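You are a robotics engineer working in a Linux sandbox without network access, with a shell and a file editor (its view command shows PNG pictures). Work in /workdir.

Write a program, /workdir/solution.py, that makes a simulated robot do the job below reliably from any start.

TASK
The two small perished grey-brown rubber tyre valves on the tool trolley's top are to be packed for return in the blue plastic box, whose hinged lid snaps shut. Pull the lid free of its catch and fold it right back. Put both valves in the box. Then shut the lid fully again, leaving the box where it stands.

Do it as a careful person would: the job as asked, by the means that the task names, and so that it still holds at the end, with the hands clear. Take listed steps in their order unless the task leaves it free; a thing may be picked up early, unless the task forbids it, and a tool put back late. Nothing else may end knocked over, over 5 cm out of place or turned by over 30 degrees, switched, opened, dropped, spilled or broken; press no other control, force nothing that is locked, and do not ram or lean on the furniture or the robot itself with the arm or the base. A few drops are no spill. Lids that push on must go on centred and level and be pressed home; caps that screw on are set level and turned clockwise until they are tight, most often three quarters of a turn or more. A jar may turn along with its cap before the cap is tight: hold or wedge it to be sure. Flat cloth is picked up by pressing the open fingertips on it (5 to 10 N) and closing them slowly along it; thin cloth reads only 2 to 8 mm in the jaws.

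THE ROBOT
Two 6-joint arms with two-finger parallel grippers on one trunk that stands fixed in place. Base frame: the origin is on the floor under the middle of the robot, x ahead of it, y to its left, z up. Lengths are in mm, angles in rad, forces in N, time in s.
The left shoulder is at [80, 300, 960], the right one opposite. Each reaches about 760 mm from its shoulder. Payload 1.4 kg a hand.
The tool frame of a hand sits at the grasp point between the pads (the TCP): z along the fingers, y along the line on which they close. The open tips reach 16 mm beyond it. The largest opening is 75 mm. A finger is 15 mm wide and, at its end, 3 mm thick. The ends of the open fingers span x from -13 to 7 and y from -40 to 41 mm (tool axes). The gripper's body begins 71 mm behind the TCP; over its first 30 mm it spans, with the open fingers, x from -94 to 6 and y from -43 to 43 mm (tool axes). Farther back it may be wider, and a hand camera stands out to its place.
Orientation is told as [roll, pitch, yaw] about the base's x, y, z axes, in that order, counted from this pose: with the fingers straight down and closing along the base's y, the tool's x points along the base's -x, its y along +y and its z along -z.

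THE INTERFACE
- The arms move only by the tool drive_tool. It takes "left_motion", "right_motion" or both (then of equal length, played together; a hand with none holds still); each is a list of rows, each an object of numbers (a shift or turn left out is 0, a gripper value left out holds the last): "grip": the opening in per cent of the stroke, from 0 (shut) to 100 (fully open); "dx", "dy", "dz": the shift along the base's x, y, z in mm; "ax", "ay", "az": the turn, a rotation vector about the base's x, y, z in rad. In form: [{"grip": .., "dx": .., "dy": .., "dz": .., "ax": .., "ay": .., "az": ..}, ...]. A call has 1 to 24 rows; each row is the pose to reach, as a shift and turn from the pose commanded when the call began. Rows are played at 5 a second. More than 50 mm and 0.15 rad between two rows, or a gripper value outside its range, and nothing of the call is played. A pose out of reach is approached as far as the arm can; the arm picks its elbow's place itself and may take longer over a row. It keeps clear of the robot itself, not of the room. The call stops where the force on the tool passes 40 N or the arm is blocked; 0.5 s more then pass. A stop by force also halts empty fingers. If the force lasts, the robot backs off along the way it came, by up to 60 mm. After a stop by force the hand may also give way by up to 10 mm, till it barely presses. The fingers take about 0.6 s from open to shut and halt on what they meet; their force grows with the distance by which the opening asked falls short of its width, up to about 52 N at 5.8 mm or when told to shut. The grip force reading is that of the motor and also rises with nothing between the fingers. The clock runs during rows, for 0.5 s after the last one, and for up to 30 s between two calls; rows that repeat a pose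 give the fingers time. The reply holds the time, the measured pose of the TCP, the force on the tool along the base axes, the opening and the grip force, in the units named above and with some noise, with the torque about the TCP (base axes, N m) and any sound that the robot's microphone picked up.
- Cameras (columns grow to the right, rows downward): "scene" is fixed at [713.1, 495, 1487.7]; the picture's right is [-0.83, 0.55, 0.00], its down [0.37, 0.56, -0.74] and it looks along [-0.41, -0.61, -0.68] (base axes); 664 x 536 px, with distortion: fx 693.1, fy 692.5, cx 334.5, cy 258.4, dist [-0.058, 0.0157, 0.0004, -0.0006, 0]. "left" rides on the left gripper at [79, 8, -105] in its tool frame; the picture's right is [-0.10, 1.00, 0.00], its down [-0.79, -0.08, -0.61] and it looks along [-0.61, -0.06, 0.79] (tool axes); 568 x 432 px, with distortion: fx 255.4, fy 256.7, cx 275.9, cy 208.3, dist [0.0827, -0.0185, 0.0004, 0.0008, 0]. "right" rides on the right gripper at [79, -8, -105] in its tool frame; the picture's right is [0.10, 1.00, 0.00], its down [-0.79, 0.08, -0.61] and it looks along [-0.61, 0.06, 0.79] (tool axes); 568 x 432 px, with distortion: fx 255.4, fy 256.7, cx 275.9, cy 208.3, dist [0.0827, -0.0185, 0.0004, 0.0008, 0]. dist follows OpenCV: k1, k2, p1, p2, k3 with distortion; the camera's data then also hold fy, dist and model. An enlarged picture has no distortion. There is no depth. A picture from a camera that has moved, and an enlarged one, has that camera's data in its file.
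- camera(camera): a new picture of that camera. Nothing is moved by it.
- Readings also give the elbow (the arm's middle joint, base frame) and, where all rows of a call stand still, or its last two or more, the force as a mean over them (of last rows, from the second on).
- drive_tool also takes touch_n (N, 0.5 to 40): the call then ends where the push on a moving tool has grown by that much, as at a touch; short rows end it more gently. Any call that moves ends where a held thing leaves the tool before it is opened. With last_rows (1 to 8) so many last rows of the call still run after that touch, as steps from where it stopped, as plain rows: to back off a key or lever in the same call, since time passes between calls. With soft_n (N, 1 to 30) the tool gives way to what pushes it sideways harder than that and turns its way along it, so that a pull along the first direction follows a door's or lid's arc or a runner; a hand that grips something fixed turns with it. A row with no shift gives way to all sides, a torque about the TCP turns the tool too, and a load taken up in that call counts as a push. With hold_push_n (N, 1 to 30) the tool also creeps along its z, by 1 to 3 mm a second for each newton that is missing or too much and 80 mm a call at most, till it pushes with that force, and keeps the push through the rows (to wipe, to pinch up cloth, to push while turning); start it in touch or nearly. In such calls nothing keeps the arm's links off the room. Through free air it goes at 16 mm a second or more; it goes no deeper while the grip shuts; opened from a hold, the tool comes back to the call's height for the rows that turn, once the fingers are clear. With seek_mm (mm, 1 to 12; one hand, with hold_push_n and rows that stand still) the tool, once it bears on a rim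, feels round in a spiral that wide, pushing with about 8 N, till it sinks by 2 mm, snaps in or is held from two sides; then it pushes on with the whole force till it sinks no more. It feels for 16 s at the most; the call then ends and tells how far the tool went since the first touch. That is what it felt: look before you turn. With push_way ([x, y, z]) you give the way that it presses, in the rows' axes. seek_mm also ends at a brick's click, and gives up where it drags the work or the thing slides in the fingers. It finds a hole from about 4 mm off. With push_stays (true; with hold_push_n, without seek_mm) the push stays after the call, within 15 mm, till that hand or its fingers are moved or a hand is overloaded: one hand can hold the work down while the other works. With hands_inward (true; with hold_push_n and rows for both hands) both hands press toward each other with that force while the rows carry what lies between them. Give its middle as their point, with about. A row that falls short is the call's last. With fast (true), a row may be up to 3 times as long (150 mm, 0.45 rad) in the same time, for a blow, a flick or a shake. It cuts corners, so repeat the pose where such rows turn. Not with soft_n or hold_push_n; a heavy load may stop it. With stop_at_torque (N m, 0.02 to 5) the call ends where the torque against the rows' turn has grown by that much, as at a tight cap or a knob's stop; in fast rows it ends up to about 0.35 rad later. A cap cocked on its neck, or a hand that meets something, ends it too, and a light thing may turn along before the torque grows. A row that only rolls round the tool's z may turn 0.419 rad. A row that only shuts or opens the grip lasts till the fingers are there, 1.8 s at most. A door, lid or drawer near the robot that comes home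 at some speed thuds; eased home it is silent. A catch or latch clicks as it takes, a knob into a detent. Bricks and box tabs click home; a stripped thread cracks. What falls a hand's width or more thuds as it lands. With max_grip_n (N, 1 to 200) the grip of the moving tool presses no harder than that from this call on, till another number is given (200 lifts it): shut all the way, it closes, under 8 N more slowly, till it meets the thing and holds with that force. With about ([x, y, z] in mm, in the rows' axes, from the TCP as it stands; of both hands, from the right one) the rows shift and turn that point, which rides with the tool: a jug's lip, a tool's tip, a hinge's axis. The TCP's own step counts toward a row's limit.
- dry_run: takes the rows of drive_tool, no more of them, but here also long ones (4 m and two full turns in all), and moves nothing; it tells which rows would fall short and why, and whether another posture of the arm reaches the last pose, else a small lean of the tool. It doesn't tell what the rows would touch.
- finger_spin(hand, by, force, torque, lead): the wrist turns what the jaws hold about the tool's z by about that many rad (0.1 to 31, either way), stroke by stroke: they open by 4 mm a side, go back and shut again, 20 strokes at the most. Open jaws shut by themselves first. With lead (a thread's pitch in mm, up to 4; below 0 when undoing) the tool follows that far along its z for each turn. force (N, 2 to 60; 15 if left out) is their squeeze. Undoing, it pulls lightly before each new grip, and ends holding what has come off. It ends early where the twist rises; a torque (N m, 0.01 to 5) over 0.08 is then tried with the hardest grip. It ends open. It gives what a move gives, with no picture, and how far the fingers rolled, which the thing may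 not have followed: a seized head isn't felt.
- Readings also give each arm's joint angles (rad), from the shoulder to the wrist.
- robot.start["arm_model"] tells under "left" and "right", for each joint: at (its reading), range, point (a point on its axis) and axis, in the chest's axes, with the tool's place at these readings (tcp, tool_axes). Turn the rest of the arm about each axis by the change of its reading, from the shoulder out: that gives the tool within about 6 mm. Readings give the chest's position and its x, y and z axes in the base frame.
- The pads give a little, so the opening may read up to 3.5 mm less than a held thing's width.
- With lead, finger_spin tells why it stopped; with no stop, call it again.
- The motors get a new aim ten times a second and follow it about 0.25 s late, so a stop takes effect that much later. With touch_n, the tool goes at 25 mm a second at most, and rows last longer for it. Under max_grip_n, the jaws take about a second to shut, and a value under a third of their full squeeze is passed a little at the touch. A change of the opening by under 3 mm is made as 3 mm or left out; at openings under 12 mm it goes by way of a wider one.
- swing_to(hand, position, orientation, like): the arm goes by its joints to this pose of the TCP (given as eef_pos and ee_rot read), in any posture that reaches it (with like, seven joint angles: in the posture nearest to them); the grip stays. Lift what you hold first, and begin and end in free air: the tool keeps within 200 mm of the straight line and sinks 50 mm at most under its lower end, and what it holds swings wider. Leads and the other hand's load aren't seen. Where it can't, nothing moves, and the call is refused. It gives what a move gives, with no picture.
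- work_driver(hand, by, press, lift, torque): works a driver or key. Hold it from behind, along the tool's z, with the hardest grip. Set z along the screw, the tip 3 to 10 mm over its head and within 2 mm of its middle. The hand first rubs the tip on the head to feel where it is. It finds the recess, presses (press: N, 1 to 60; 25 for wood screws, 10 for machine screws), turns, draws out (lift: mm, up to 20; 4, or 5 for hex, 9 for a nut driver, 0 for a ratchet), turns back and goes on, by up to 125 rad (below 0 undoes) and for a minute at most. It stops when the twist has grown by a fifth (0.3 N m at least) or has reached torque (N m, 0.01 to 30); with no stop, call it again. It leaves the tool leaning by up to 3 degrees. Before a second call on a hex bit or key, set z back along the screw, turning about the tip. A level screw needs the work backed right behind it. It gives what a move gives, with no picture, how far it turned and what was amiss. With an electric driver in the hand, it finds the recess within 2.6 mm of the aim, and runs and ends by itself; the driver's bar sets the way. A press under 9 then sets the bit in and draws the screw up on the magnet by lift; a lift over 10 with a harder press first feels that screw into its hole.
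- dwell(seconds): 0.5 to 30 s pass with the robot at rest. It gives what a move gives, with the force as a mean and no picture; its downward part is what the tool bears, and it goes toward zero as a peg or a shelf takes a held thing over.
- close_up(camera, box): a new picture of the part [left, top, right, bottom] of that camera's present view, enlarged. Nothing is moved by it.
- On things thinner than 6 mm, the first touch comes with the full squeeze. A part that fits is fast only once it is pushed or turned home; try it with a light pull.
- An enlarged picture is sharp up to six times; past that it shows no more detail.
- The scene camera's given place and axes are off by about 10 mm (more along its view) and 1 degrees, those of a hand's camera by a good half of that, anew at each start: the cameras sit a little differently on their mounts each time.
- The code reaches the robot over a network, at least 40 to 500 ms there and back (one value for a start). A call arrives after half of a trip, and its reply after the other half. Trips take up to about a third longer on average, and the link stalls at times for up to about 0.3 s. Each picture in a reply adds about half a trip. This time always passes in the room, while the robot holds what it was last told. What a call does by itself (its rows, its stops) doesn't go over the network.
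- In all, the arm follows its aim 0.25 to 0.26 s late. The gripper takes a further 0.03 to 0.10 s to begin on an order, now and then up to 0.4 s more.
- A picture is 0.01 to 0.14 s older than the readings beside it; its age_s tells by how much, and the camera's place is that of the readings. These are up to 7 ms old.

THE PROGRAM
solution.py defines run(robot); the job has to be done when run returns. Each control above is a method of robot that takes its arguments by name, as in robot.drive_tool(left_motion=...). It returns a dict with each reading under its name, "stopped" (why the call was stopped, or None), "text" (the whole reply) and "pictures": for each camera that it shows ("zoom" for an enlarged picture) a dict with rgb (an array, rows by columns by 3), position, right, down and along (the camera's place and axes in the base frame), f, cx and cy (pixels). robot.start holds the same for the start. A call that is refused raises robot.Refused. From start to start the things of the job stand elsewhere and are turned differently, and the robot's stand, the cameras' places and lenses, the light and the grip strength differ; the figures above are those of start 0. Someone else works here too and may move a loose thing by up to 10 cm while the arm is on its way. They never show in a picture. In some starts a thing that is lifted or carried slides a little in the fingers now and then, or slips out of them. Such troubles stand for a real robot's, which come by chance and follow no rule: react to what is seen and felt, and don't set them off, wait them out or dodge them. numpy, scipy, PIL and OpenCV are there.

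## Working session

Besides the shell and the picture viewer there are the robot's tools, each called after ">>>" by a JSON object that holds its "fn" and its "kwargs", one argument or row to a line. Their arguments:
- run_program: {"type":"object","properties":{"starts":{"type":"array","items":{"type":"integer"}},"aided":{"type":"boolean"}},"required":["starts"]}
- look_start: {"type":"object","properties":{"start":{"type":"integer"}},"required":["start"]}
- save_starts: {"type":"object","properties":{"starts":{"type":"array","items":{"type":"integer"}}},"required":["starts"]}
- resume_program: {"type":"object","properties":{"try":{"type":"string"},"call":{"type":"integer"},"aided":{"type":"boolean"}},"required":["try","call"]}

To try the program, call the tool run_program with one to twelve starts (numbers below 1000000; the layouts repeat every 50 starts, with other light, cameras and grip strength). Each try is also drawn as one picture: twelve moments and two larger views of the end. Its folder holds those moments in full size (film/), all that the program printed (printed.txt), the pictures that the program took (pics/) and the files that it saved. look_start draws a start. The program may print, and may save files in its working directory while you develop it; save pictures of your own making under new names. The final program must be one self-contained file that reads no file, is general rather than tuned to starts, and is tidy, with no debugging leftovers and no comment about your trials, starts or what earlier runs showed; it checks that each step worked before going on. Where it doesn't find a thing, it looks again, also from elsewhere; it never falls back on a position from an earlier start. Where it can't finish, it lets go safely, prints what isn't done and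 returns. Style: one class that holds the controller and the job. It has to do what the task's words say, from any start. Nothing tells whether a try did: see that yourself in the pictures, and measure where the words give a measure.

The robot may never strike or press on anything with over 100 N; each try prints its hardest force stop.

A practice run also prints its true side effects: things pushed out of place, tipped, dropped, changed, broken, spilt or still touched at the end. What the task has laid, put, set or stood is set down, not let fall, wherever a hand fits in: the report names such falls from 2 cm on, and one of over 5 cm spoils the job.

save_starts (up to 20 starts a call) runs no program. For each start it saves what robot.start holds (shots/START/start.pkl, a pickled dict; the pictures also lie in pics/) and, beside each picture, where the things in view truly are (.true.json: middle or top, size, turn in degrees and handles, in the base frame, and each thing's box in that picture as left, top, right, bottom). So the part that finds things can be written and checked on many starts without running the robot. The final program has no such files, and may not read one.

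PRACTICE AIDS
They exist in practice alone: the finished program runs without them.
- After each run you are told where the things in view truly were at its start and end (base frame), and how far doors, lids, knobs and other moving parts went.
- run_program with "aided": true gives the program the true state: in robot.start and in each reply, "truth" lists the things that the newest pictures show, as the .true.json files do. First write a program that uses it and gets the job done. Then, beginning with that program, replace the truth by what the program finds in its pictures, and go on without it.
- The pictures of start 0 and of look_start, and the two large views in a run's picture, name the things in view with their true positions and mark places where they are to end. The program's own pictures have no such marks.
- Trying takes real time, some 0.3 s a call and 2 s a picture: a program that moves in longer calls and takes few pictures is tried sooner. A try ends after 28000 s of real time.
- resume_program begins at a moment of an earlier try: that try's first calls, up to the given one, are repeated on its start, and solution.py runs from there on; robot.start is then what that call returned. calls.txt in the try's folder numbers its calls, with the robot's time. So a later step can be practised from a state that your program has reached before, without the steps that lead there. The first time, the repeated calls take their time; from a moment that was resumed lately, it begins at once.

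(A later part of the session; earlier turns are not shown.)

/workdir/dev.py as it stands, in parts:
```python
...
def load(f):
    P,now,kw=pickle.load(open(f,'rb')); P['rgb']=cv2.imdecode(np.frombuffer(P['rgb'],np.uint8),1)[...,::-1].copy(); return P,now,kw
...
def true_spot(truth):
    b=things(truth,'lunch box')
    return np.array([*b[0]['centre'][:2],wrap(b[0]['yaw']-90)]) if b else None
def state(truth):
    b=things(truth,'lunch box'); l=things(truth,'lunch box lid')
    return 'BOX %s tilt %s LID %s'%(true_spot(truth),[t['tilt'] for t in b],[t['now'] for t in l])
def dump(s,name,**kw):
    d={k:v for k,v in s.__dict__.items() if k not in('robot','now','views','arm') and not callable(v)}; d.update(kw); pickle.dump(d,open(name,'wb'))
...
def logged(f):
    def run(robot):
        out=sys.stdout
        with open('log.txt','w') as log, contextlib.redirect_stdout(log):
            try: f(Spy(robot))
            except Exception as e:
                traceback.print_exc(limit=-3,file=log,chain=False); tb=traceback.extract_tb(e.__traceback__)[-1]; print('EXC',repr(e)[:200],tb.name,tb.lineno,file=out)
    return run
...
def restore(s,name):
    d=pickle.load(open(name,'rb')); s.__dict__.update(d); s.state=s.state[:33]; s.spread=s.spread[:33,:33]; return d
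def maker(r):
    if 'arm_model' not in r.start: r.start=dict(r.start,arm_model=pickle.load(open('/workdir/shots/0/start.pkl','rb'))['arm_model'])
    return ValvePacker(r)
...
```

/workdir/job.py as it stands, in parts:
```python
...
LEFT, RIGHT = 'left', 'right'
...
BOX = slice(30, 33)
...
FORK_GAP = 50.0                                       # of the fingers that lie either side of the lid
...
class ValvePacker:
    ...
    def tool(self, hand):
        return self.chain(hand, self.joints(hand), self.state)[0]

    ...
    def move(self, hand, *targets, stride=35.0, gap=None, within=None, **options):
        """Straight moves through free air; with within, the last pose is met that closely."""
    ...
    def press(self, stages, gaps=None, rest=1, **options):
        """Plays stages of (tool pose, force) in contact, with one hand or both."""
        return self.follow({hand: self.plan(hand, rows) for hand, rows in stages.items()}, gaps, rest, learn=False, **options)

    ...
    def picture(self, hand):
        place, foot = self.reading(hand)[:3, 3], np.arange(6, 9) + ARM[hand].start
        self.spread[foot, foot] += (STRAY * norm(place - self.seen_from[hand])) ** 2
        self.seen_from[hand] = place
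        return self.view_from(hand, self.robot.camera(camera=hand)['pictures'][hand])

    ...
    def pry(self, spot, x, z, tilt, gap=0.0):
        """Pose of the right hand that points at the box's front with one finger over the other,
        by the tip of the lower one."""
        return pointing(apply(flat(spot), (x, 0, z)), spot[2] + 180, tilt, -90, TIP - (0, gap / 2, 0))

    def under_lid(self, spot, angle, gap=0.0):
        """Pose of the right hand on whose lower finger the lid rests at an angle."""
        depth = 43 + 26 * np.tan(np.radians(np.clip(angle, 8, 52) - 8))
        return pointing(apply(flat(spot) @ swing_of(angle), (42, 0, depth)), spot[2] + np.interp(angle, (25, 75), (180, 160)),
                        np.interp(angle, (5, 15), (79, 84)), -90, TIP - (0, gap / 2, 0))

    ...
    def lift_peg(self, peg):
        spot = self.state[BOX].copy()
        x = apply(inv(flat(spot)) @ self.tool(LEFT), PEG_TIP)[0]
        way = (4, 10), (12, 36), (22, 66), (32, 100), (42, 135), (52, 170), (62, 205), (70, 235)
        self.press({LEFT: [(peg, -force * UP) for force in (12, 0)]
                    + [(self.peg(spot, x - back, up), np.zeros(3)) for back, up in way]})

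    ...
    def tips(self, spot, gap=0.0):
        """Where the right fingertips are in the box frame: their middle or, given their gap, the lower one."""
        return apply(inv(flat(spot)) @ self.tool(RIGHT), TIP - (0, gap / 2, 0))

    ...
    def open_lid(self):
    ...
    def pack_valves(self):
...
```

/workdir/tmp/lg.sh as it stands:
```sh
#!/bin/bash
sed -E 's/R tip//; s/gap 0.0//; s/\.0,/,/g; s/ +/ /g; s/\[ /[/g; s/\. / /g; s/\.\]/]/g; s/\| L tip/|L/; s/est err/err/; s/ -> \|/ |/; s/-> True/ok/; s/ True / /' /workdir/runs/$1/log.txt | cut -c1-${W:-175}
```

View /workdir/runs/054_start59/film.png

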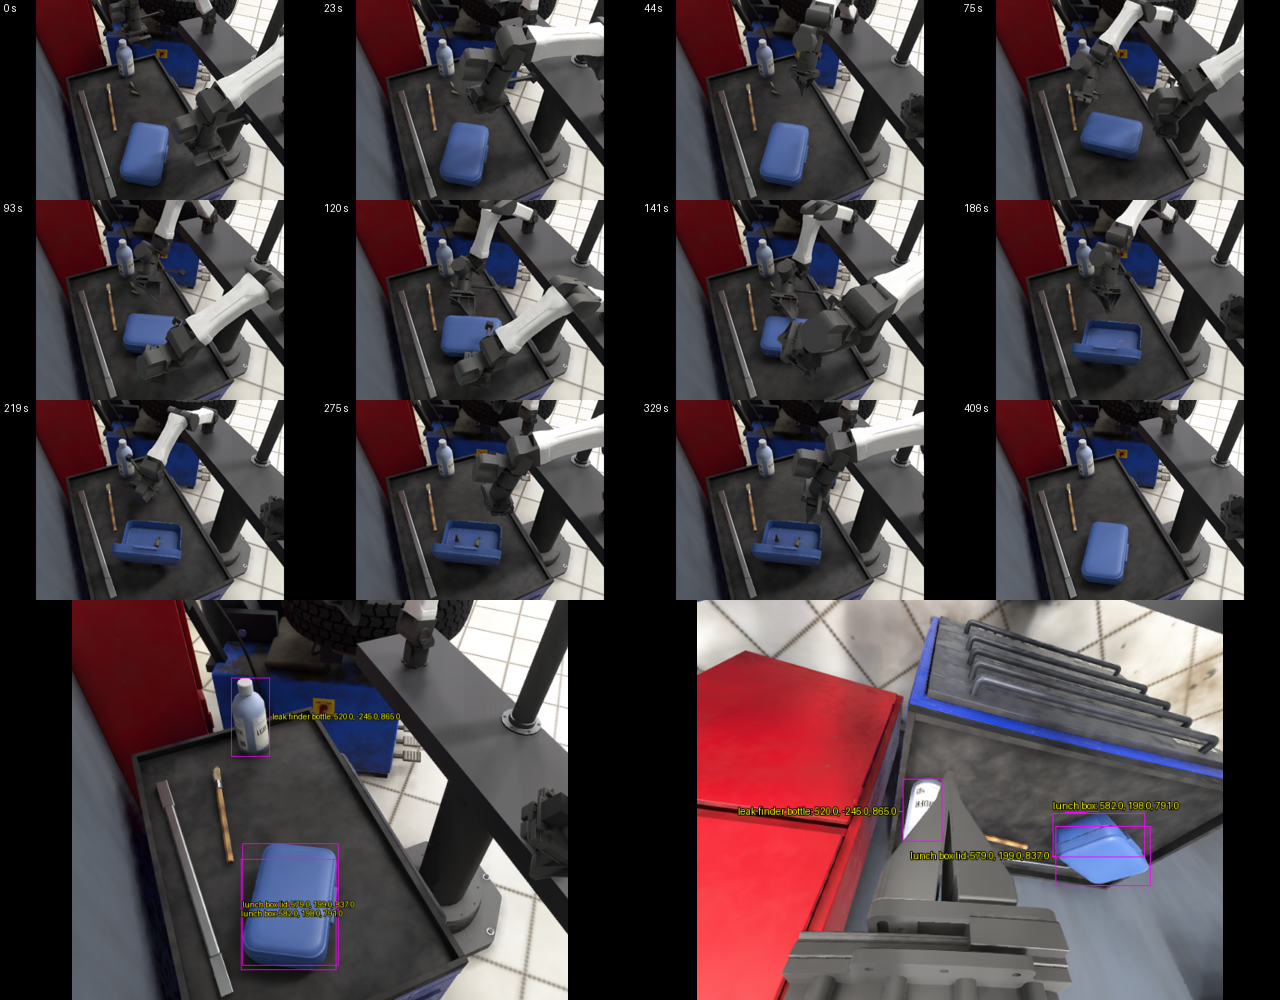

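```bash
cd /workdir/tmp && ./lg.sh 054_start61 | grep -v " lean "
```

```text
[34 t55] locate[] | err [-0 2.1 2.2] sd [6.7 6.8 1 ] | BOX [610 172 -98] tilt [0] LID [-0.0]
[34 t55] survey[] | err [-0 2.1 2.2] sd [6.7 6.8 1 ] | BOX [610 172 -98] tilt [0] LID [-0.0]
== the whole job 34
[34 t55] work_spot[] -> [540 70 -108] | err [-0 2.1 2.2] sd [6.7 6.8 1 ] | BOX [610 172 -98] tilt [0] LID [-0.0]
[41 t73] slide[(180, 0), '.'] | err [-0 -0.4 -0.1] sd [6.2 6.2 0.6] | BOX [551 68 -107] tilt [0] LID [-0.0]
[49 t86] stand_peg[] | err [-0.5 0.2 0.1] sd [6.9 6.9 1.1] | BOX [551 68 -107] tilt [0] LID [-0.0]
 !! call 50 ['the right wrist leant on something, up to 4 N']
[51 t87] face_seam[] -> False | err [0 1.6 0.3] sd [6.8 6.4 0.8] | BOX [551 68 -107] tilt [0] LID [-0.0]
 !! call 52 ['the right forearm leant on something, up to 6 N']
 !! call 65 ['stopped in row 2 (right hand): the force on the tool passed its limit at 40 N (the readings are from after the stop); the commanded pose is now the me']
[66 t108] spring_catch['.', 30] | err [4 9 -0.7] sd [9.1 8.8 2.1] | BOX [552 77 -106] tilt [0] LID [2.6]
[68 t109] face_seam[] ok | err [-0.8 1.6 0.7] sd [6.9 6.4 0.9] | BOX [552 77 -106] tilt [0] LID [2.6]
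[74 t118] slip_under[] ok | err [-6.8 -12.4 -3.3] sd [6.9 6.4 0.9] | BOX [558 91 -102] tilt [1] LID [2.5]
[77 t128] raise_lid[] | err [11.2 62.6 -26.3] sd [13.8 13.6 4.1] | BOX [540 16 -79] tilt [0] LID [57.5]
[80 t136] locate[(105, 0, 2.6, 60, 66, 72, 78, 85.0)] | err [-4.6 1.3 0.2] sd [9.6 9.5 0.6] | BOX [543 7 -76] tilt [0] LID [2.6]
[80 t136] work_spot[] -> [530 60 -108] | err [-4.6 1.3 0.2] sd [9.6 9.5 0.6] | BOX [543 7 -76] tilt [0] LID [2.6]
[87 t151] slide[(180, 0), '.'] | err [2.4 2.9 0.1] sd [6.2 6.2 0.5] | BOX [528 54 -101] tilt [0] LID [2.6]
[93 t159] slide[(180, 0), '.'] | err [4.3 1 0.4] sd [5.6 5.5 0.5] | BOX [528 61 -105] tilt [0] LID [2.6]
[101 t172] stand_peg[] | err [3.1 0.9 0.4] sd [6.3 6.2 1.1] | BOX [528 61 -105] tilt [0] LID [2.6]
 !! call 102 ['the right forearm leant on something, up to 5 N']
[103 t173] face_seam[] ok | err [4.1 4.7 0.4] sd [6.3 5.7 0.7] | BOX [528 61 -105] tilt [0] LID [2.6]
 !! call 104 ['the right forearm leant on something, up to 8 N']
[105 t174] face_seam[] ok | err [4 4.2 0.3] sd [6.3 5.7 0.6] | BOX [528 61 -105] tilt [0] LID [2.6]
 !! call 106 ['the right forearm leant on something, up to 4 N']
[111 t183] slip_under[] ok | err [4 3.2 0.3] sd [6.3 5.7 0.6] | BOX [528 62 -105] tilt [0] LID [4.0]
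[114 t193] raise_lid[] | err [4 4.2 0.3] sd [13.5 13.3 4 ] | BOX [528 61 -105] tilt [0] LID [105.0]
[117 t200] locate[(105, 0, 2.6, 60, 66, 72, 78, 85.0)] | err [-0.5 1 0 ] sd [8.5 8.4 0.5] | BOX [528 61 -105] tilt [0] LID [105.0]
== opening the lid and packing the valves 117
[120] search_valves [[572, -155, 104], [631, -118, 144]] V [[629, -117, 779, -128, 0], [573, -149, 779, -172, 0]]
[129] pick_valve [[630, -119, 779], [30, -24, -36]] gap 13.1 V [[621, -114, 799, -118, 4], [573, -149, 779, -172, 0]]
[129] berth_for [[0, -20, 14], [27, -18, -36]] gap 13.1 V [[621, -114, 799, -118, 4], [573, -149, 779, -172, 0]]
[130] carry gap 13.1 V [[512, 72, 837, -93, 8], [573, -149, 779, -172, 0]]
[135] release gap 27.2 V [[509, 72, 783, -93, 0], [573, -149, 779, -172, 0]]
[138 t240] locate[] | err [-0.5 1.1 0.2] sd [8.5 8.4 0.5] | BOX [528 61 -105] tilt [0] LID [105.0]
[138] packed_valves [[520, 70, 176]] gap 27.2 V [[509, 72, 783, -93, 0], [573, -149, 779, -172, 0]]
[141] search_valves [[570, -153, 108]] V [[509, 72, 783, -93, 0], [573, -149, 779, -172, 0]]
[150] pick_valve [[571, -152, 779], [18, -36, -72]] gap 11.8 V [[509, 72, 783, -93, 0], [573, -145, 808, -155, 0]]
[150] berth_for [[0, 55, 18], [33, 0, 36]] gap 11.8 V [[509, 72, 783, -93, 0], [573, -145, 808, -155, 0]]
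[152] carry gap 11.8 V [[509, 72, 783, -93, 0], [585, 57, 833, -33, 31]]
[157] release gap 26.9 V [[509, 72, 783, -93, 0], [582, 56, 782, -34, 45]]
[160 t283] locate[] | err [-0.4 1.1 0.3] sd [8.5 8.4 0.5] | BOX [528 61 -105] tilt [0] LID [105.0]
[163] packed_valves [[587, 60, -120], [516, 66, 168]] gap 26.9 V [[509, 72, 783, -93, 0], [582, 56, 782, -34, 45]]
== packing both valves 163
[167 t303] lower_lid[] | err [-19.3 122 -23.7] sd [11.6 11.6 2.7] | BOX [547 -60 -81] tilt [0] LID [105.0]
[170 t309] locate[(105, 0, 2.6, 60, 66, 72, 78, 85.0)] | err [-1.8 -1.3 0.3] sd [9 8.9 0.5] | BOX [547 -60 -81] tilt [0] LID [105.0]
 !! call 171 ['the right forearm leant on something, up to 30 N', 'stopped in row 13 (right hand): the force on the tool passed its limit at 66 N (the readings are from after 
 !! call 174 ['right hand out of reach, approached as far as the arm can: row 6 (row 6: joint 4 at its end (1 is at the shoulder); short by 9.0 mm and 0.035 rad)']
[174 t323] lower_lid[] | err [-1.8 -1.3 0.3] sd [12.1 11.9 2.7] | BOX [547 -60 -81] tilt [0] LID [22.2]
[180 t335] locate[(105, 0, 2.6, 60, 66, 72, 78, 85.0)] | err [-0 1.4 0.6] sd [9.5 9.3 0.6] | BOX [546 -60 -82] tilt [0] LID [2.6]
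 !! call 183 ['heard: click']
[184 t344] press_lid[] ok | err [-1 2.4 0.6] sd [10.3 10.2 1.5] | BOX [547 -61 -82] tilt [0] LID [-0.0]
 !! call 185 ['stopped in row 12 (right hand): the force on the tool passed its limit at 59 N (the readings are from after the stop); the commanded pose is now the m']
 !! call 188 ['right hand out of reach, approached as far as the arm can: row 1 (row 1: joint 4 at its end (1 is at the shoulder); short by 20.0 mm and 0.105 rad)']
[189 t349] face_seam[] -> False | err [-2.3 4.7 -0.9] sd [8.9 8.8 0.6] | BOX [547 -61 -82] tilt [0] LID [-0.0]
== shutting the lid 189
 !! call 190 ['right hand out of reach, approached as far as the arm can: row 1 (row 1: joint 4 at its end (1 is at the shoulder); short by 13.0 mm and 0.087 rad)']
[192 t353] home[] -> [602 175.9 262.4] | err [-2.5 4.3 -0.2] sd [8.9 8.8 0.5] | BOX [547 -61 -82] tilt [0] LID [-0.0]
 !! call 193 ['right hand out of reach, approached as far as the arm can: row 1 (row 1: joint 4 at its end (1 is at the shoulder); short by 14.0 mm and 0.087 rad)']
[195 t356] home[] -> [601.9 175.4 262.5] | err [-2.5 4.2 0 ] sd [8.9 8.8 0.5] | BOX [547 -61 -82] tilt [0] LID [-0.0]
 !! call 196 ['right hand out of reach, approached as far as the arm can: row 1 (row 1: joint 4 at its end (1 is at the shoulder); short by 14.0 mm and 0.087 rad)']
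[198 t358] home[] -> [601.7 175.2 262.7] | err [-2.5 4.2 0.1] sd [8.9 8.8 0.4] | BOX [547 -61 -82] tilt [0] LID [-0.0]
 !! call 199 ['right hand out of reach, approached as far as the arm can: row 1 (row 1: joint 4 at its end (1 is at the shoulder); short by 14.0 mm and 0.087 rad)']
[201 t361] home[] -> [602.5 177 262.8] | err [-2.5 4.2 0.1] sd [8.9 8.8 0.4] | BOX [547 -61 -82] tilt [0] LID [-0.0]
Not done: leaving the box where it stood (it is 241 mm and 15 degrees off).
 !! call 202 ['right hand out of reach, approached as far as the arm can: row 1 (row 1: joint 4 at its end (1 is at the shoulder); short by 35.0 mm and 0.14 rad)']
== leaving the box where it stood False 202
 !! call 203 ['right hand out of reach, approached as far as the arm can: row 1 (row 1: joint 4 at its end (1 is at the shoulder); short by 14.0 mm and 0.087 rad)']
end 203 BOX [547 -61 -82] tilt [0] LID [-0.0]
```

View /workdir/runs/054_start61/film.png

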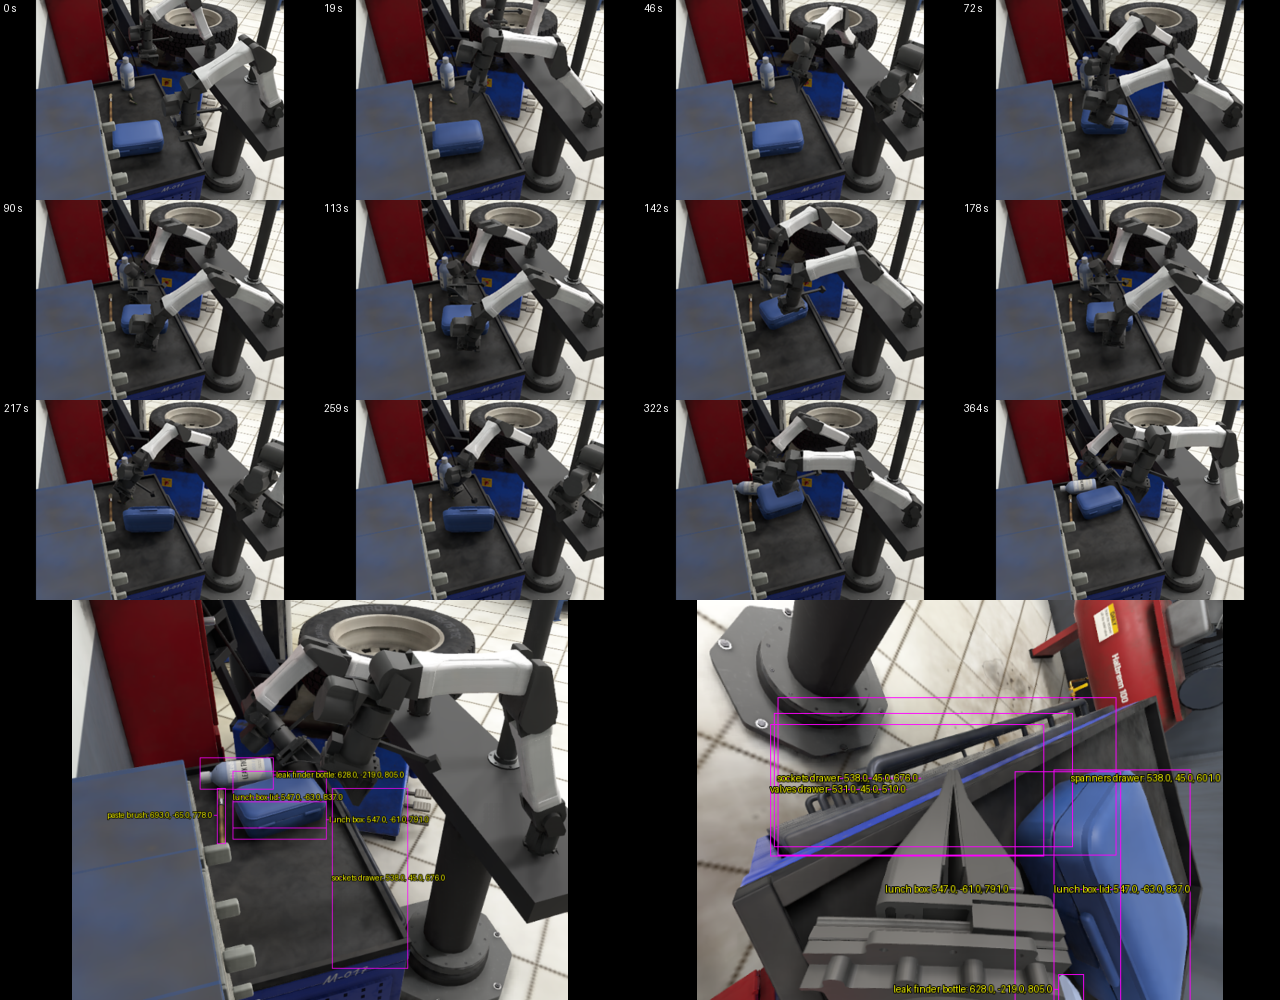

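```bash
cd /workdir/tmp && ./lg.sh 054_start55 | grep -v " lean " | cut -c1-165; echo; ./lg.sh 054_start52 | grep -v " lean " | cut -c1-165
```

```text
[32 t50] locate[] | err [2.3 -0.9 0.9] sd [6.7 6.7 0.8] | BOX [543 117 -177] tilt [0] LID [-0.0]
[32 t50] survey[] | err [2.3 -0.9 0.9] sd [6.7 6.7 0.8] | BOX [543 117 -177] tilt [0] LID [-0.0]
== the whole job 32
[32 t50] work_spot[] -> [550 70 -108] | err [2.3 -0.9 0.9] sd [6.7 6.7 0.8] | BOX [543 117 -177] tilt [0] LID [-0.0]
[39 t67] slide[(270, 0), '.'] | err [1.3 -1.1 0.6] sd [6.3 6.3 0.6] | BOX [550 67 -127] tilt [0] LID [-0.0]
[46 t80] slide[(180, 0), '.'] | err [2.1 -2.5 -0.2] sd [5.7 5.6 0.5] | BOX [551 75 -111] tilt [0] LID [-0.0]
[52 t90] stand_peg[] | err [2 -2.2 0.1] sd [6.4 6.4 1.1] | BOX [551 75 -111] tilt [0] LID [-0.0]
[54 t91] face_seam[] -> False | err [3.3 0.5 -0.2] sd [6.2 5.9 0.8] | BOX [551 75 -111] tilt [0] LID [-0.0]
[68 t111] spring_catch['.', 30] | err [3.1 5 -0.2] sd [8.7 8.4 2.1] | BOX [558 88 -111] tilt [0] LID [2.6]
[70 t112] face_seam[] ok | err [2.1 -1.4 0 ] sd [6.4 5.9 0.9] | BOX [558 88 -111] tilt [0] LID [2.6]
[74 t118] slip_under[] ok | err [2.1 -1.4 0 ] sd [6.4 5.9 0.9] | BOX [558 88 -111] tilt [0] LID [3.8]
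[77 t127] raise_lid[] | err [2.1 -0.4 0 ] sd [13.6 13.4 4.1] | BOX [558 87 -111] tilt [0] LID [105.0]
[80 t135] locate[(105, 0, 2.6, 60, 66, 72, 78, 85.0)] | err [0.5 -1.8 -0.1] sd [8.5 8.4 0.5] | BOX [558 87 -111] tilt [0] LID [105.0]
== opening the lid and packing the valves 80
[83] search_valves [[575, -159, 108], [579, -108, 140]] V [[573, -100, 779, -133, 0], [573, -149, 779, -172, 0]]
[91] pick_valve [[578, -107, 779], [21, -30, -54]] gap 13.9 V [[565, -102, 795, -134, 1], [573, -149, 779, -172, 0]]
[91] berth_for [[0, -20, 15], [33, 18, 36]] gap 13.9 V [[565, -102, 795, -134, 1], [573, -149, 779, -172, 0]]
[93] carry gap 13.9 V [[542, 86, 834, -15, 10], [573, -149, 779, -172, 0]]
[98] release gap 26.7 V [[539, 86, 783, -15, 0], [573, -149, 779, -172, 0]]
[101 t179] locate[] | err [1.5 -1.9 -0.2] sd [8.5 8.4 0.5] | BOX [557 87 -111] tilt [0] LID [105.0]
[101] packed_valves [[545, 89, -108]] gap 26.7 V [[539, 86, 783, -15, 0], [573, -149, 779, -172, 0]]
[104] search_valves [[574, -158, 108]] V [[539, 86, 783, -15, 0], [573, -149, 779, -172, 0]]
[114] pick_valve [[573, -158, 779], [9, -36, 108]] gap 13.9 V [[539, 86, 783, -15, 0], [564, -150, 799, -155, 2]]
[114] berth_for [[0, 55, 20], [42, 0, 36]] gap 13.9 V [[539, 86, 783, -15, 0], [564, -150, 799, -155, 2]]
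[116] carry gap 13.9 V [[539, 86, 783, -15, 0], [612, 63, 846, 148, 79]]
[121] release gap 26.7 V [[542, 86, 783, -14, 0], [625, 95, 781, 119, 89]]
[124 t225] locate[] | err [-2.1 -2.7 -0.9] sd [8.5 8.4 0.5] | BOX [561 88 -110] tilt [0] LID [105.0]
[127] packed_valves [[544, 87, -108], [626, 78, 116]] gap 26.7 V [[542, 86, 783, -14, 0], [625, 95, 781, 119, 89]]
== packing both valves 127
[131 t244] lower_lid[] | err [-6.8 -7.7 -3.7] sd [11.7 11.6 2.7] | BOX [566 93 -107] tilt [5] LID [105.0]
[134 t250] locate[(105, 0, 2.6, 60, 66, 72, 78, 85.0)] | err [-3.9 -3.4 0.4] sd [9 8.9 0.5] | BOX [568 93 -105] tilt [0] LID [105.0]
[138 t267] lower_lid[] | err [-53.9 56.6 -17.6] sd [12.1 12 2.7] | BOX [618 33 -87] tilt [21] LID [105.0]
Not done: shutting the lid (the box is no longer to be seen).
== shutting the lid False 150
Not done: leaving the box where it stood (the box is no longer to be seen).
== leaving the box where it stood False 165
end 166 BOX None tilt [] LID [105.0]

[32 t50] locate[] | err [0.8 2.7 1.8] sd [6.4 6.5 1.1] | BOX [491 165 71] tilt [0] LID [-0.0]
[32 t50] survey[] | err [0.8 2.7 1.8] sd [6.4 6.5 1.1] | BOX [491 165 71] tilt [0] LID [-0.0]
== the whole job 32
[32 t50] work_spot[] -> [490 170 -108] | err [0.8 2.7 1.8] sd [6.4 6.5 1.1] | BOX [491 165 71] tilt [0] LID [-0.0]
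[39 t67] slide[(0, 0), '.'] | err [2.2 0.6 -0.4] sd [6.2 6.2 0.7] | BOX [493 164 157] tilt [0] LID [-0.0]
[46 t84] slide[(270, 0), '.'] | err [-1.2 0.2 -0.4] sd [6.4 6.4 0.5] | BOX [498 167 -119] tilt [0] LID [-0.0]
[53 t95] stand_peg[] | err [-0.9 0.5 -0.4] sd [7.1 7.1 1.1] | BOX [498 167 -119] tilt [0] LID [-0.0]
[55 t96] face_seam[] -> False | err [0.1 2 -1.1] sd [7 6.7 0.7] | BOX [498 167 -119] tilt [0] LID [-0.0]
[69 t115] spring_catch['.', 30] | err [-2.9 -2 -2.1] sd [9.2 9 2.1] | BOX [501 171 -118] tilt [0] LID [2.6]
[71 t116] face_seam[] ok | err [-0.7 -0.9 -1.5] sd [7.1 6.7 0.9] | BOX [501 171 -118] tilt [0] LID [2.6]
[74 t121] slip_under[] ok | err [-8.7 -9.9 -1.5] sd [7.1 6.7 0.9] | BOX [509 180 -118] tilt [0] LID [2.4]
[77 t131] raise_lid[] | err [29.3 64.1 -26.5] sd [13.9 13.8 4.1] | BOX [471 106 -93] tilt [0] LID [54.4]
[80 t138] locate[(105, 0, 2.6, 60, 66, 72, 78, 85.0)] | err [-3.2 0.3 0.3] sd [10 10 0.5] | BOX [476 96 -91] tilt [0] LID [2.6]
[80 t138] work_spot[] -> [470 100 -108] | err [-3.2 0.3 0.3] sd [10 10 0.5] | BOX [476 96 -91] tilt [0] LID [2.6]
[87 t149] slide[(180, 0), '.'] | err [-1.6 -1.3 -0.3] sd [6.3 6.2 0.5] | BOX [473 105 -104] tilt [0] LID [2.6]
[92 t157] stand_peg[] | err [-1.6 -1.2 -0.2] sd [7 6.9 1.1] | BOX [473 105 -104] tilt [0] LID [2.6]
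[94 t158] face_seam[] ok | err [-1.3 -0.5 -0.8] sd [6.8 6.4 0.7] | BOX [473 105 -104] tilt [0] LID [2.6]
[96 t160] face_seam[] ok | err [-1.2 -0.5 -0.8] sd [6.7 6.4 0.6] | BOX [473 105 -104] tilt [0] LID [2.6]
[100 t166] slip_under[] ok | err [-6.2 -13.5 -1.8] sd [6.7 6.4 0.6] | BOX [478 118 -103] tilt [0] LID [2.5]
[103 t175] raise_lid[] | err [12.8 75.5 -26.8] sd [13.7 13.6 4 ] | BOX [459 29 -78] tilt [0] LID [58.0]
[106 t182] locate[(105, 0, 2.6, 60, 66, 72, 78, 85.0)] | err [-2.4 -0.3 -0.6] sd [9.8 9.6 0.5] | BOX [465 15 -75] tilt [0] LID [2.6]
[106 t182] work_spot[] -> [470 80 -108] | err [-2.4 -0.3 -0.6] sd [9.8 9.6 0.5] | BOX [465 15 -75] tilt [0] LID [2.6]
[113 t196] slide[(180, 0), '.'] | err [-0.9 -0.4 0.2] sd [6.3 6.2 0.5] | BOX [468 83 -102] tilt [0] LID [2.6]
[120 t207] stand_peg[] | err [-0.4 -0.7 0.3] sd [7 6.9 1.1] | BOX [468 83 -102] tilt [0] LID [2.6]
[122 t208] face_seam[] ok | err [0.1 1.6 -0.1] sd [6.7 6.4 0.7] | BOX [468 83 -102] tilt [0] LID [2.6]
[124 t209] face_seam[] ok | err [0.1 1.7 -0.2] sd [6.7 6.3 0.6] | BOX [468 83 -102] tilt [0] LID [2.6]
[128 t215] slip_under[] ok | err [-3.9 -13.3 -2.2] sd [6.7 6.3 0.6] | BOX [472 98 -100] tilt [1] LID [2.5]
[131 t225] raise_lid[] | err [11.1 77.7 -22.2] sd [13.7 13.6 4 ] | BOX [457 7 -80] tilt [0] LID [61.5]
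[134 t233] locate[(105, 0, 2.6, 60, 66, 72, 78, 85.0)] | err [-1.1 -1.6 -0.5] sd [9.7 9.6 0.5] | BOX [478 -53 -78] tilt [0] LID [105.0]
== opening the lid and packing the valves 134
[137] search_valves [[471, -207, 104], [478, -156, 140]] V [[473, -150, 779, -133, 0], [473, -199, 779, -172, 0]]
[139] pick_valve None gap 36.0 V [[473, -150, 779, -133, 0], [473, -199, 779, -172, 0]]
[142] search_valves [[472, -208, 104], [478, -157, 140]] V [[473, -150, 779, -133, 0], [473, -199, 779, -172, 0]]
[151] pick_valve [[473, -155, 779], [-8, 12, -60]] gap 15.3 V [[472, -149, 811, -130, 2], [478, -200, 778, -179, 45]]
[151] berth_for [[0, -55, 12], [-8, 0, -18]] gap 15.3 V [[472, -149, 811, -130, 2], [478, -200, 778, -179, 45]]
[152] carry gap 15.3 V [[414, -71, 835, -74, 12], [478, -200, 778, -179, 45]]
[157] release gap 27.4 V [[415, -73, 783, -73, 0], [478, -200, 778, -179, 45]]
[160 t278] locate[] | err [-0.2 -0.3 -0.3] sd [9.7 9.5 0.4] | BOX [477 -54 -78] tilt [0] LID [105.0]
[160] packed_valves [[424, -75, -172]] gap 27.4 V [[415, -73, 783, -73, 0], [478, -200, 778, -179, 45]]
[163] search_valves [[474, -208, 100]] V [[415, -73, 783, -73, 0], [478, -200, 778, -179, 45]]
[165] pick_valve None gap 36.0 V [[415, -73, 783, -73, 0], [478, -200, 778, -179, 45]]
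[168] search_valves [[476, -209, 104]] V [[415, -73, 783, -73, 0], [478, -200, 778, -179, 45]]
[177] pick_valve [[473, -206, 779], [-8, -36, -72]] gap 13.0 V [[415, -73, 783, -73, 0], [478, -198, 801, -159, 41]]
[177] berth_for [[0, 55, 15], [26, 0, -18]] gap 13.0 V [[415, -73, 783, -73, 0], [478, -198, 801, -159, 41]]
[179] carry gap 13.0 V [[415, -73, 783, -73, 0], [531, -46, 835, -80, 18]]
[184] release gap 27.0 V [[416, -72, 783, -73, 0], [528, -48, 783, -82, 0]]
[187 t325] locate[] | err [-1.3 -1.2 -0.2] sd [9.7 9.5 0.4] | BOX [478 -53 -78] tilt [0] LID [105.0]
[196] packed_valves [] gap 27.0 V [[416, -72, 783, -73, 0], [528, -48, 783, -82, 0]]
[222] search_valves [] V [[416, -72, 783, -73, 0], [528, -48, 783, -82, 0]]
[225 t370] locate[] | err [-1.3 -1.3 -0.1] sd [9.7 9.5 0.4] | BOX [478 -53 -78] tilt [0] LID [105.0]
[225] packed_valves [[426, -76, -172]] V [[416, -72, 783, -73, 0], [528, -48, 783, -82, 0]]
Not done: packing both valves (1 of 2 are seen in the box).
== packing both valves False 225
 !! call 229 ['the right forearm leant on something, up to 19 N', 'stopped in row 21 (right hand): the arm was blocked (forearm on something outside); the commanded 
[229 t386] lower_lid[] | err [-10.3 10.7 -1.1] sd [12.5 12.4 2.7] | BOX [487 -65 -77] tilt [0] LID [4.5]
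[232 t392] locate[(105, 0, 2.6, 60, 66, 72, 78, 85.0)] | err [-1.8 -1.6 0.3] sd [9.8 9.7 0.5] | BOX [486 -66 -78] tilt [0] LID [2.6]
 !! call 235 ['heard: click']
[236 t399] press_lid[] ok | err [-0.8 -1.6 0.3] sd [10.6 10.5 1.4] | BOX [485 -66 -78] tilt [0] LID [-0.0]
 !! call 237 ['stopped in row 11 (right hand): the force on the tool passed its limit at 49 N (the readings are from after the stop); the commanded pose is now the m
 !! call 240 ['stopped in row 5 (right hand): the force on the tool passed its limit at 57 N (the readings are from after the stop); the commanded pose is now the me
Not done: shutting the lid (the lid's seam could not be seen).
== shutting the lid False 242
[245 t411] home[] -> [481 165.4 70.6] | err [-0.5 -1.3 -0 ] sd [10.1 9.9 0.5] | BOX [485 -66 -78] tilt [0] LID [-0.0]
[252 t425] slide[(180, 0), '.'] | err [1.4 7.1 -0.3] sd [8 7.9 0.5] | BOX [469 69 -22] tilt [0] LID [-0.0]
[259 t442] slide[(90, 0), '.'] | err [2 14.9 0.3] sd [7.2 7.2 0.4] | BOX [480 142 60] tilt [0] LID [-0.0]
[265 t453] slide[(0, 0), '.'] | err [1.8 14.8 -0 ] sd [6.2 6.2 0.4] | BOX [483 148 73] tilt [0] LID [-0.0]
[268 t459] home[] -> [491.5 180.2 71.2] | err [1.8 14.8 -0 ] sd [6.2 6.2 0.4] | BOX [483 148 73] tilt [0] LID [-0.0]
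[274 t468] slide[(0, 0), '.'] | err [2.2 15.7 0.4] sd [5.6 5.6 0.4] | BOX [490 164 71] tilt [0] LID [-0.0]
[277 t473] home[] -> [492.6 180.3 71.4] | err [2.2 15.7 0.3] sd [5.6 5.6 0.4] | BOX [490 164 71] tilt [0] LID [-0.0]
== leaving the box where it stood 277
end 278 BOX [490 164 71] tilt [0] LID [-0.0]
```

```bash
cd /workdir/tmp && cp ../job.py job054.py && cat off.py r3.py && cat > replay.py <<'E'
"""replays a recorded run with the code that made it, and dumps the state before every call"""
import sys,os,glob,pickle,importlib,numpy as np
sys.path.insert(0,'/workdir')
from dev import load,dump
run,code=sys.argv[1],sys.argv[2]; J=importlib.import_module(code); D='/workdir/runs/'+run
drives={}
with open(D+'/drives.pkl','rb') as f:
    try:
        while 1: n,kw,r=pickle.load(f); drives[n]=(kw,r)
    except EOFError: pass
d=pickle.load(open(D+'/s_the.pkl','rb')); n0=d['call']
_,now,_=load(glob.glob(D+'/p%03d_*'%n0)[0])
class R:
    class Refused(Exception): pass
    start=dict(now); n=n0
    def step(r):
        os.makedirs(D+'/st',exist_ok=True)
        r.n+=1
    def drive_tool(r,**kw):
        r.step(); k0,rep=drives[r.n]
        for h in ('left_motion','right_motion'):
            if h in kw: assert abs(kw[h][-1]['dx']-k0[h][-1]['dx'])<.5,(r.n,kw[h][-1],k0[h][-1])
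        return rep
    def camera(r,camera):
        r.step(); P,now,kw=load(glob.glob(D+'/p%03d_*'%r.n)[0]); return dict(pictures={camera:P})
r=R(); r.start['arm_model']=pickle.load(open('/workdir/shots/0/start.pkl','rb'))['arm_model'] if 'arm_model' not in r.start else r.start['arm_model']
s=J.ValvePacker(r); s.__dict__.update(d)
for nm in ('slide','locate','stand_peg','face_seam','spring_catch','slip_under','raise_lid','pack_valves','search_valves','pick_valve','packed_valves','lower_lid','press_lid'):
    def w(f):
        def g(*a,**k):
            o=f(*a,**k); dump(s,D+'/st/%d.pkl'%r.n,call=r.n); return o
        return g
    setattr(s,nm,w(getattr(s,nm)))
try: s.open_lid(); s.pack_valves()
except Exception as e: print('stopped',r.n,repr(e)[:200])
print(sorted(int(f[:-4]) for f in os.listdir(D+'/st')))
E
for k in 52 55 61 59; do python replay.py 054_start$k job054 & done; wait
```

```text
import sys; sys.path.insert(0,'/workdir')
from dev import *
class Fake:
    Refused=RuntimeError
    def __init__(s,n=0): s.start=pickle.load(open(f'/workdir/shots/{n}/start.pkl','rb'))
import glob,json,os,time
def start_of(d):
    """robot.start stand-in for a run folder"""
    n=int(d.split('start')[-1])%50; return Fake(n)
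def scene_of(f):
    d=os.path.dirname(f); s=ValvePacker(start_of(d)); P,now,kw=load(f); s.now.update(now)
    return s,s.view_from(kw['camera'],P),now
def draw(s,view,B,edge=None,lid=0,k=1):
    im=cv2.resize(view['rgb'][...,::-1],None,fx=k,fy=k,interpolation=cv2.INTER_CUBIC)
    for p in box_parts(lid):
        u=s.project(view,apply(B,p)); h=cv2.convexHull(np.clip((u+.5)*k*16-8,-1e5,1e5).astype(np.int32)); cv2.polylines(im,[h],True,(0,255,255),1,cv2.LINE_AA,4)
    for u in edge if edge is not None else []: cv2.circle(im,tuple(np.round((u+.5)*k-.5).astype(int).tolist()),0,(0,0,255),-1)
    return im
def sheet(ims,cols,path='/workdir/tmp/m.png',scale=1):
    h=max(i.shape[0] for i in ims); w=max(i.shape[1] for i in ims); rows=-(-len(ims)//cols); M=np.zeros((rows*h,cols*w,3),np.uint8)
    for k,i in enumerate(ims): M[k//cols*h:k//cols*h+i.shape[0],k%cols*w:k%cols*w+i.shape[1]]=i if i.ndim==3 else i[...,None]
    cv2.imwrite(path,cv2.resize(M,None,fx=scale,fy=scale,interpolation=cv2.INTER_AREA))
def label(im,t): im=np.ascontiguousarray(im); cv2.putText(im,str(t),(4,20),0,0.6,(0,255,0),2); return im
def views_of(d,s=None):
    s=s or ValvePacker(start_of(d)); V=[]
    for f in sorted(glob.glob(d+'/p*.pkl')):
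        P,now,kw=load(f)
        if kw['camera']=='scene' or 'box' in kw: continue
        s.now.update(now); v=s.view_from(kw['camera'],P); v['truth']=now.get('truth'); v['file']=f; V.append(v)
    return s,V
from off import *
def get(a,S):
    d,n=a.split(':'); f=glob.glob('../runs/%s/p%03d_*.pkl'%(d,int(n)))[0]; P,now,kw=load(f)
    s=ValvePacker(Fake(0)); restore(s,'../runs/'+S); s.now.update(now); return s,s.view_from(kw['camera'],P),now
if __name__=='__main__':
  for a in '050_start78:27 050_start78:24 050_start78:22 050_start78:43 047_start78:21 047_start78:25 049_start78:22 049_start78:24 048_start78:37'.split():
    s,v,now=get(a,'050_start78/s3.pkl'); s.state[BOX]=true_spot(now['truth'])+(0,4,0); s.jostled(5); out=[]
    for ang in(0,2.6,6,9,12,15,18,21,24):
        q=s.explain(v,ang,learn=False); out.append('%.2f/%.2f'%(q,v['close']))
    print(a,state(now['truth'])[-22:],*out)
  s,v,now=get('050_start78:37','050_start78/s3.pkl'); s.jostled(15)
  for ang in(0,2.6,55,62,70,78,85,105):
    t=time.time(); q=s.explain(v,ang,learn=False); print(ang,'%.2f/%.2f'%(q,v['close']),end='; ')
  print(time.time()-t)
stopped 82 AssertionError((82, {'dx': 242.10314665253154, 'dy': 163.18556843346158, 'dz': -70.50356699680788, 'ax': 0.22310047194606428, 'ay': -0.09704156382564025, 'az': -0.6806183825067464, 'grip': 0.0}, {'dx'
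[39, 46, 52, 54, 68, 70, 74, 77, 80]
stopped 88 AssertionError((88, {'dx': 202.53683859472335, 'dy': 168.37742712413393, 'dz': -69.41059353321498, 'ax': 0.14989355773067708, 'ay': 0.0680143597874722, 'az': -0.6439869786331746, 'grip': 0.0}, {'dx': 
[39, 46, 53, 55, 69, 71, 80, 83, 86]
stopped 119 AssertionError((119, {'dx': 239.1429714640483, 'dy': 164.18681837366108, 'dz': -60.578774208994446, 'ax': 0.15528656126117854, 'ay': 0.019198231213358462, 'az': -0.6818123524635588, 'grip': 0.0}, {'dx
[41, 49, 51, 66, 68, 74, 77, 80, 87, 93, 101, 103, 105, 111, 114, 117]
stopped 136 AssertionError((136, {'dx': 189.26823189242697, 'dy': 118.689547847548, 'dz': -52.54728052489486, 'ax': 0.08251587906849314, 'ay': 0.10211050500893043, 'az': -0.7498264832515624, 'grip': 0.0}, {'dx': 
[39, 46, 53, 55, 69, 71, 74, 77, 80, 87, 92, 94, 96, 100, 103, 106, 113, 120, 122, 124, 128, 131, 134]
```

```bash
cd /workdir && cat > solution.py <<'E'
import sys; sys.path.insert(0,'/workdir')
from dev import *
def zoom(s,r,tag=''):
    P=r.camera(camera='scene')['pictures']['scene'] if not hasattr(r,'P') else r.P
    r.P=P; A=np.c_[P['right'],P['down'],P['along']]; l=(np.r_[true_spot(r.truth)[:2],830]-P['position'])@A; u,v=l[:2]/l[2]*P['f']+(P['cx'],P['cy'])
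    r.close_up(camera='scene',box=[int(u-130),int(v-130),int(u+130),int(v+90)])
def t(r):
    s=maker(r); restore(s,'/workdir/runs/054_start52/st/71.pkl'); spot=s.state[BOX].copy(); peg=s.tool(LEFT)
    show=lambda w:print(r.n,w,'tip',s.tips(spot,FORK_GAP),'rel',s.tips(true_spot(r.truth),FORK_GAP),'F',s.now['right_wrist_force'],state(r.truth))
    height=49
    s.move(RIGHT, s.pry(spot, 86, height, 80, FORK_GAP), stride=10, gap=FORK_GAP)
    s.move(RIGHT, s.pry(spot, 77, height, 80, FORK_GAP), stride=4, within=1.2); show('at'); s.picture(RIGHT)
    way = (73, 0), (69, 0), (65, 0), (61, -1), (56, -1), (51, 0), (46, 2), (42, 5)
    for k in range(0,8,2):
        s.press({RIGHT: [(s.pry(spot, x, height + up, 80, FORK_GAP), np.zeros(3)) for x, up in way[k:k+2]]}); show(k)
    s.picture(RIGHT); zoom(s,r)
    s.lift_peg(peg); show('peg')
    A=np.arange(10, 90, 4.3)
    for k in range(0,19,4):
        s.move(RIGHT, *[s.under_lid(spot, angle, FORK_GAP) for angle in A[k:k+4]]); show(A[k:k+4][-1]); zoom(s,r)
    s.move(RIGHT, s.under_lid(spot, 60, FORK_GAP)); show('back'); zoom(s,r)
run=logged(t)
E
```

```text
(no output)
```

>>> {"fn": "resume_program", "kwargs": {
  "try": "054_start52",
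  "call": 71,
  "aided": true
}}

```text
start 52: the program ran to its end; ended at 126 s after 9 calls; force stops 0; side effects: lunch box was pushed out of place; fit trolley is still touched; lunch box is still touched; lunch box lid is still touched; picture: runs/055_start52/film.png
truly, at the start (base frame, mm): lunch box lid middle [492.0, 168.0, 837.0], turned to -0.0 degrees (shut 0.0, open 105.0); perished snap-in valve middle [473.0, -150.0, 779.0], turned -133.0 degrees; perished snap-in valve middle [473.0, -199.0, 779.0], turned -172.0 degrees; leak finder bottle middle [470.0, -295.0, 865.0], turned -110.0 degrees; lunch box middle [491.0, 165.0, 791.0], turned 161.0 degrees; paste brush middle [593.0, -123.0, 778.0], turned -98.0 degrees; sockets drawer middle [438.0, -5.0, 676.0], slid to 0.0 (shut 0.0, open 349.0); spanners drawer middle [438.0, -5.0, 601.0], slid to 0.0 (shut 0.0, open 349.0); long tyre lever middle [690.0, -5.0, 777.0], turned -88.0 degrees
truly, at the end (base frame, mm): lunch box lid middle [507.0, 177.0, 840.0], turned to 2.2 degrees (shut 0.0, open 105.0); perished snap-in valve middle [473.0, -150.0, 779.0], turned -133.0 degrees; perished snap-in valve middle [473.0, -199.0, 779.0], turned -172.0 degrees; lunch box middle [508.0, 179.0, 792.0], turned -28.0 degrees; sockets drawer middle [438.0, -5.0, 676.0], slid to 0.0 (shut 0.0, open 349.0); long tyre lever middle [690.0, -5.0, 777.0], turned -88.0 degrees; spanners drawer middle [438.0, -5.0, 601.0], slid to 0.0 (shut 0.0, open 349.0); paste brush middle [593.0, -123.0, 778.0], turned -98.0 degrees; valves drawer middle [431.0, -5.0, 510.0], slid to 0.0 (shut 0.0, open 349.0); fitting trolley middle [523.0, -5.0, 395.0], turned -90.0 degrees; leak finder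 bottle middle [470.0, -295.0, 865.0], turned -110.0 degrees
truly, parts that move: lunch box lid turns from 0 (shut) to 105 (open) degrees: -0 at the start, -0 to 5.4 on the way, 2.2 at the end; sockets drawer slides from 0 (shut) to 349 (open) mm: 0 at the start, 0 to 0 on the way, 0 at the end; spanners drawer slides from 0 (shut) to 349 (open) mm: 0 at the start, 0 to 0 on the way, 0 at the end; found parts drawer slides from 0 (shut) to 120 (open) mm: 0 at the start, 0 to 0 on the way, 0 at the end; valves drawer slides from 0 (shut) to 349 (open) mm: 0 at the start, 0 to 0 on the way, 0 at the end; air tools drawer slides from 0 (shut) to 349 (open) mm: 0 at the start, 0 to 0 on the way, 0 at the end
EXC TypeError("'function' object is not subscriptable") zoom 5
```

```bash
cd /workdir && python - <<'E'
t=open('solution.py').read()
a=t.index('def zoom'); b=t.index('def t(r)')
t=t[:a]+t[b:]
open('solution.py','w').write(t)
open('dev.py','a').write('''
_scene={}
def zoom(s,r,half=130):
    if not _scene: _scene.update(r.camera(camera='scene')['pictures']['scene'])
    P=_scene; A=np.c_[P['right'],P['down'],P['along']]; l=(np.r_[s.state[BOX][:2],840]-P['position'])@A; u,v=l[:2]/l[2]*P['f']+(P['cx'],P['cy'])
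    u=np.clip(u,half,663-half); v=np.clip(v,half,535-half)
    r.close_up(camera='scene',box=[int(u-half),int(v-half),int(u+half),int(v+half*.7)])
''')
E
cat runs/055_start52/log.txt | head -8
```

```text
3 at tip [76.6 -0.6 48.3] rel [77.7 -2.9 48.3] F [0.4, 0.0, 0.6] BOX [ 501.  171. -118.] tilt [0] LID [2.6]
5 0 tip [69.1 -1.  50.9] rel [70.1 -3.  50.9] F [-2.9, -2.7, 3.2] BOX [ 501.  171. -118.] tilt [0] LID [2.6]
6 2 tip [64.5 -1.2 49.3] rel [65.6 -3.2 49.3] F [-5.9, -6.0, 3.7] BOX [ 501.  171. -118.] tilt [0] LID [2.3]
7 4 tip [57.5  0.2 49.6] rel [64.9 -2.8 49.6] F [-7.5, -8.5, 4.4] BOX [ 505.  176. -118.] tilt [0] LID [2.4]
8 6 tip [52.8  1.8 49.9] rel [64.3 -2.3 49.9] F [-5.0, -9.4, -0.7] BOX [ 508.  179. -118.] tilt [0] LID [2.2]
Traceback (most recent call last):
  File "/workdir/dev.py", line 45, in run
    try: f(Spy(robot))
```

>>> {"fn": "resume_program", "kwargs": {
  "try": "054_start52",
  "call": 71,
  "aided": true
}}

```text
start 52: the program ran to its end; ended at 139 s after 25 calls; force stops 0; side effects: lunch box was pushed out of place; picture: runs/056_start52/film.png
truly, at the start (base frame, mm): lunch box lid middle [492.0, 168.0, 837.0], turned to -0.0 degrees (shut 0.0, open 105.0); perished snap-in valve middle [473.0, -150.0, 779.0], turned -133.0 degrees; perished snap-in valve middle [473.0, -199.0, 779.0], turned -172.0 degrees; leak finder bottle middle [470.0, -295.0, 865.0], turned -110.0 degrees; lunch box middle [491.0, 165.0, 791.0], turned 161.0 degrees; paste brush middle [593.0, -123.0, 778.0], turned -98.0 degrees; sockets drawer middle [438.0, -5.0, 676.0], slid to 0.0 (shut 0.0, open 349.0); spanners drawer middle [438.0, -5.0, 601.0], slid to 0.0 (shut 0.0, open 349.0); long tyre lever middle [690.0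, -5.0, 777.0], turned -88.0 degrees
truly, at the end (base frame, mm): lunch box lid middle [550.0, 256.0, 891.0], turned to 69.4 degrees (shut 0.0, open 105.0); perished snap-in valve middle [473.0, -150.0, 779.0], turned -133.0 degrees; perished snap-in valve middle [473.0, -199.0, 779.0], turned -172.0 degrees; lunch box middle [517.0, 199.0, 792.0], turned -30.0 degrees; found parts drawer middle [712.0, 574.0, 1081.0], slid to 0.0 (shut 0.0, open 120.0); long tyre lever middle [690.0, -5.0, 777.0], turned -88.0 degrees; sockets drawer middle [438.0, -5.0, 676.0], slid to 0.0 (shut 0.0, open 349.0); paste brush middle [593.0, -123.0, 778.0], turned -98.0 degrees; spanners drawer middle [438.0, -5.0, 601.0], slid to 0.0 (shut 0.0, open 349.0)
truly, parts that move: lunch box lid turns from 0 (shut) to 105 (open) degrees: -0 at the start, -0 to 69.4 on the way, 69.4 at the end; sockets drawer slides from 0 (shut) to 349 (open) mm: 0 at the start, 0 to 0 on the way, 0 at the end; spanners drawer slides from 0 (shut) to 349 (open) mm: 0 at the start, 0 to 0 on the way, 0 at the end; found parts drawer slides from 0 (shut) to 120 (open) mm: 0 at the start, 0 to 0 on the way, 0 at the end; green air seal drawer slides from 0 (shut) to 120 (open) mm: -0 at the start, -0 to -0 on the way, -0 at the end; old nuts drawer slides from 0 (shut) to 120 (open) mm: 0 at the start, 0 to 0 on the way, 0 at the end; black wheel nut drawer slides from 0 (shut) to 120 (open) mm: 0 at the start, 0 to 0 on the way, 0 at the end; white hub ring drawer slides from 0 (shut) to 120 (open) mm: 0 at the start, 0 to 0 on the way, 0 at the end
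```

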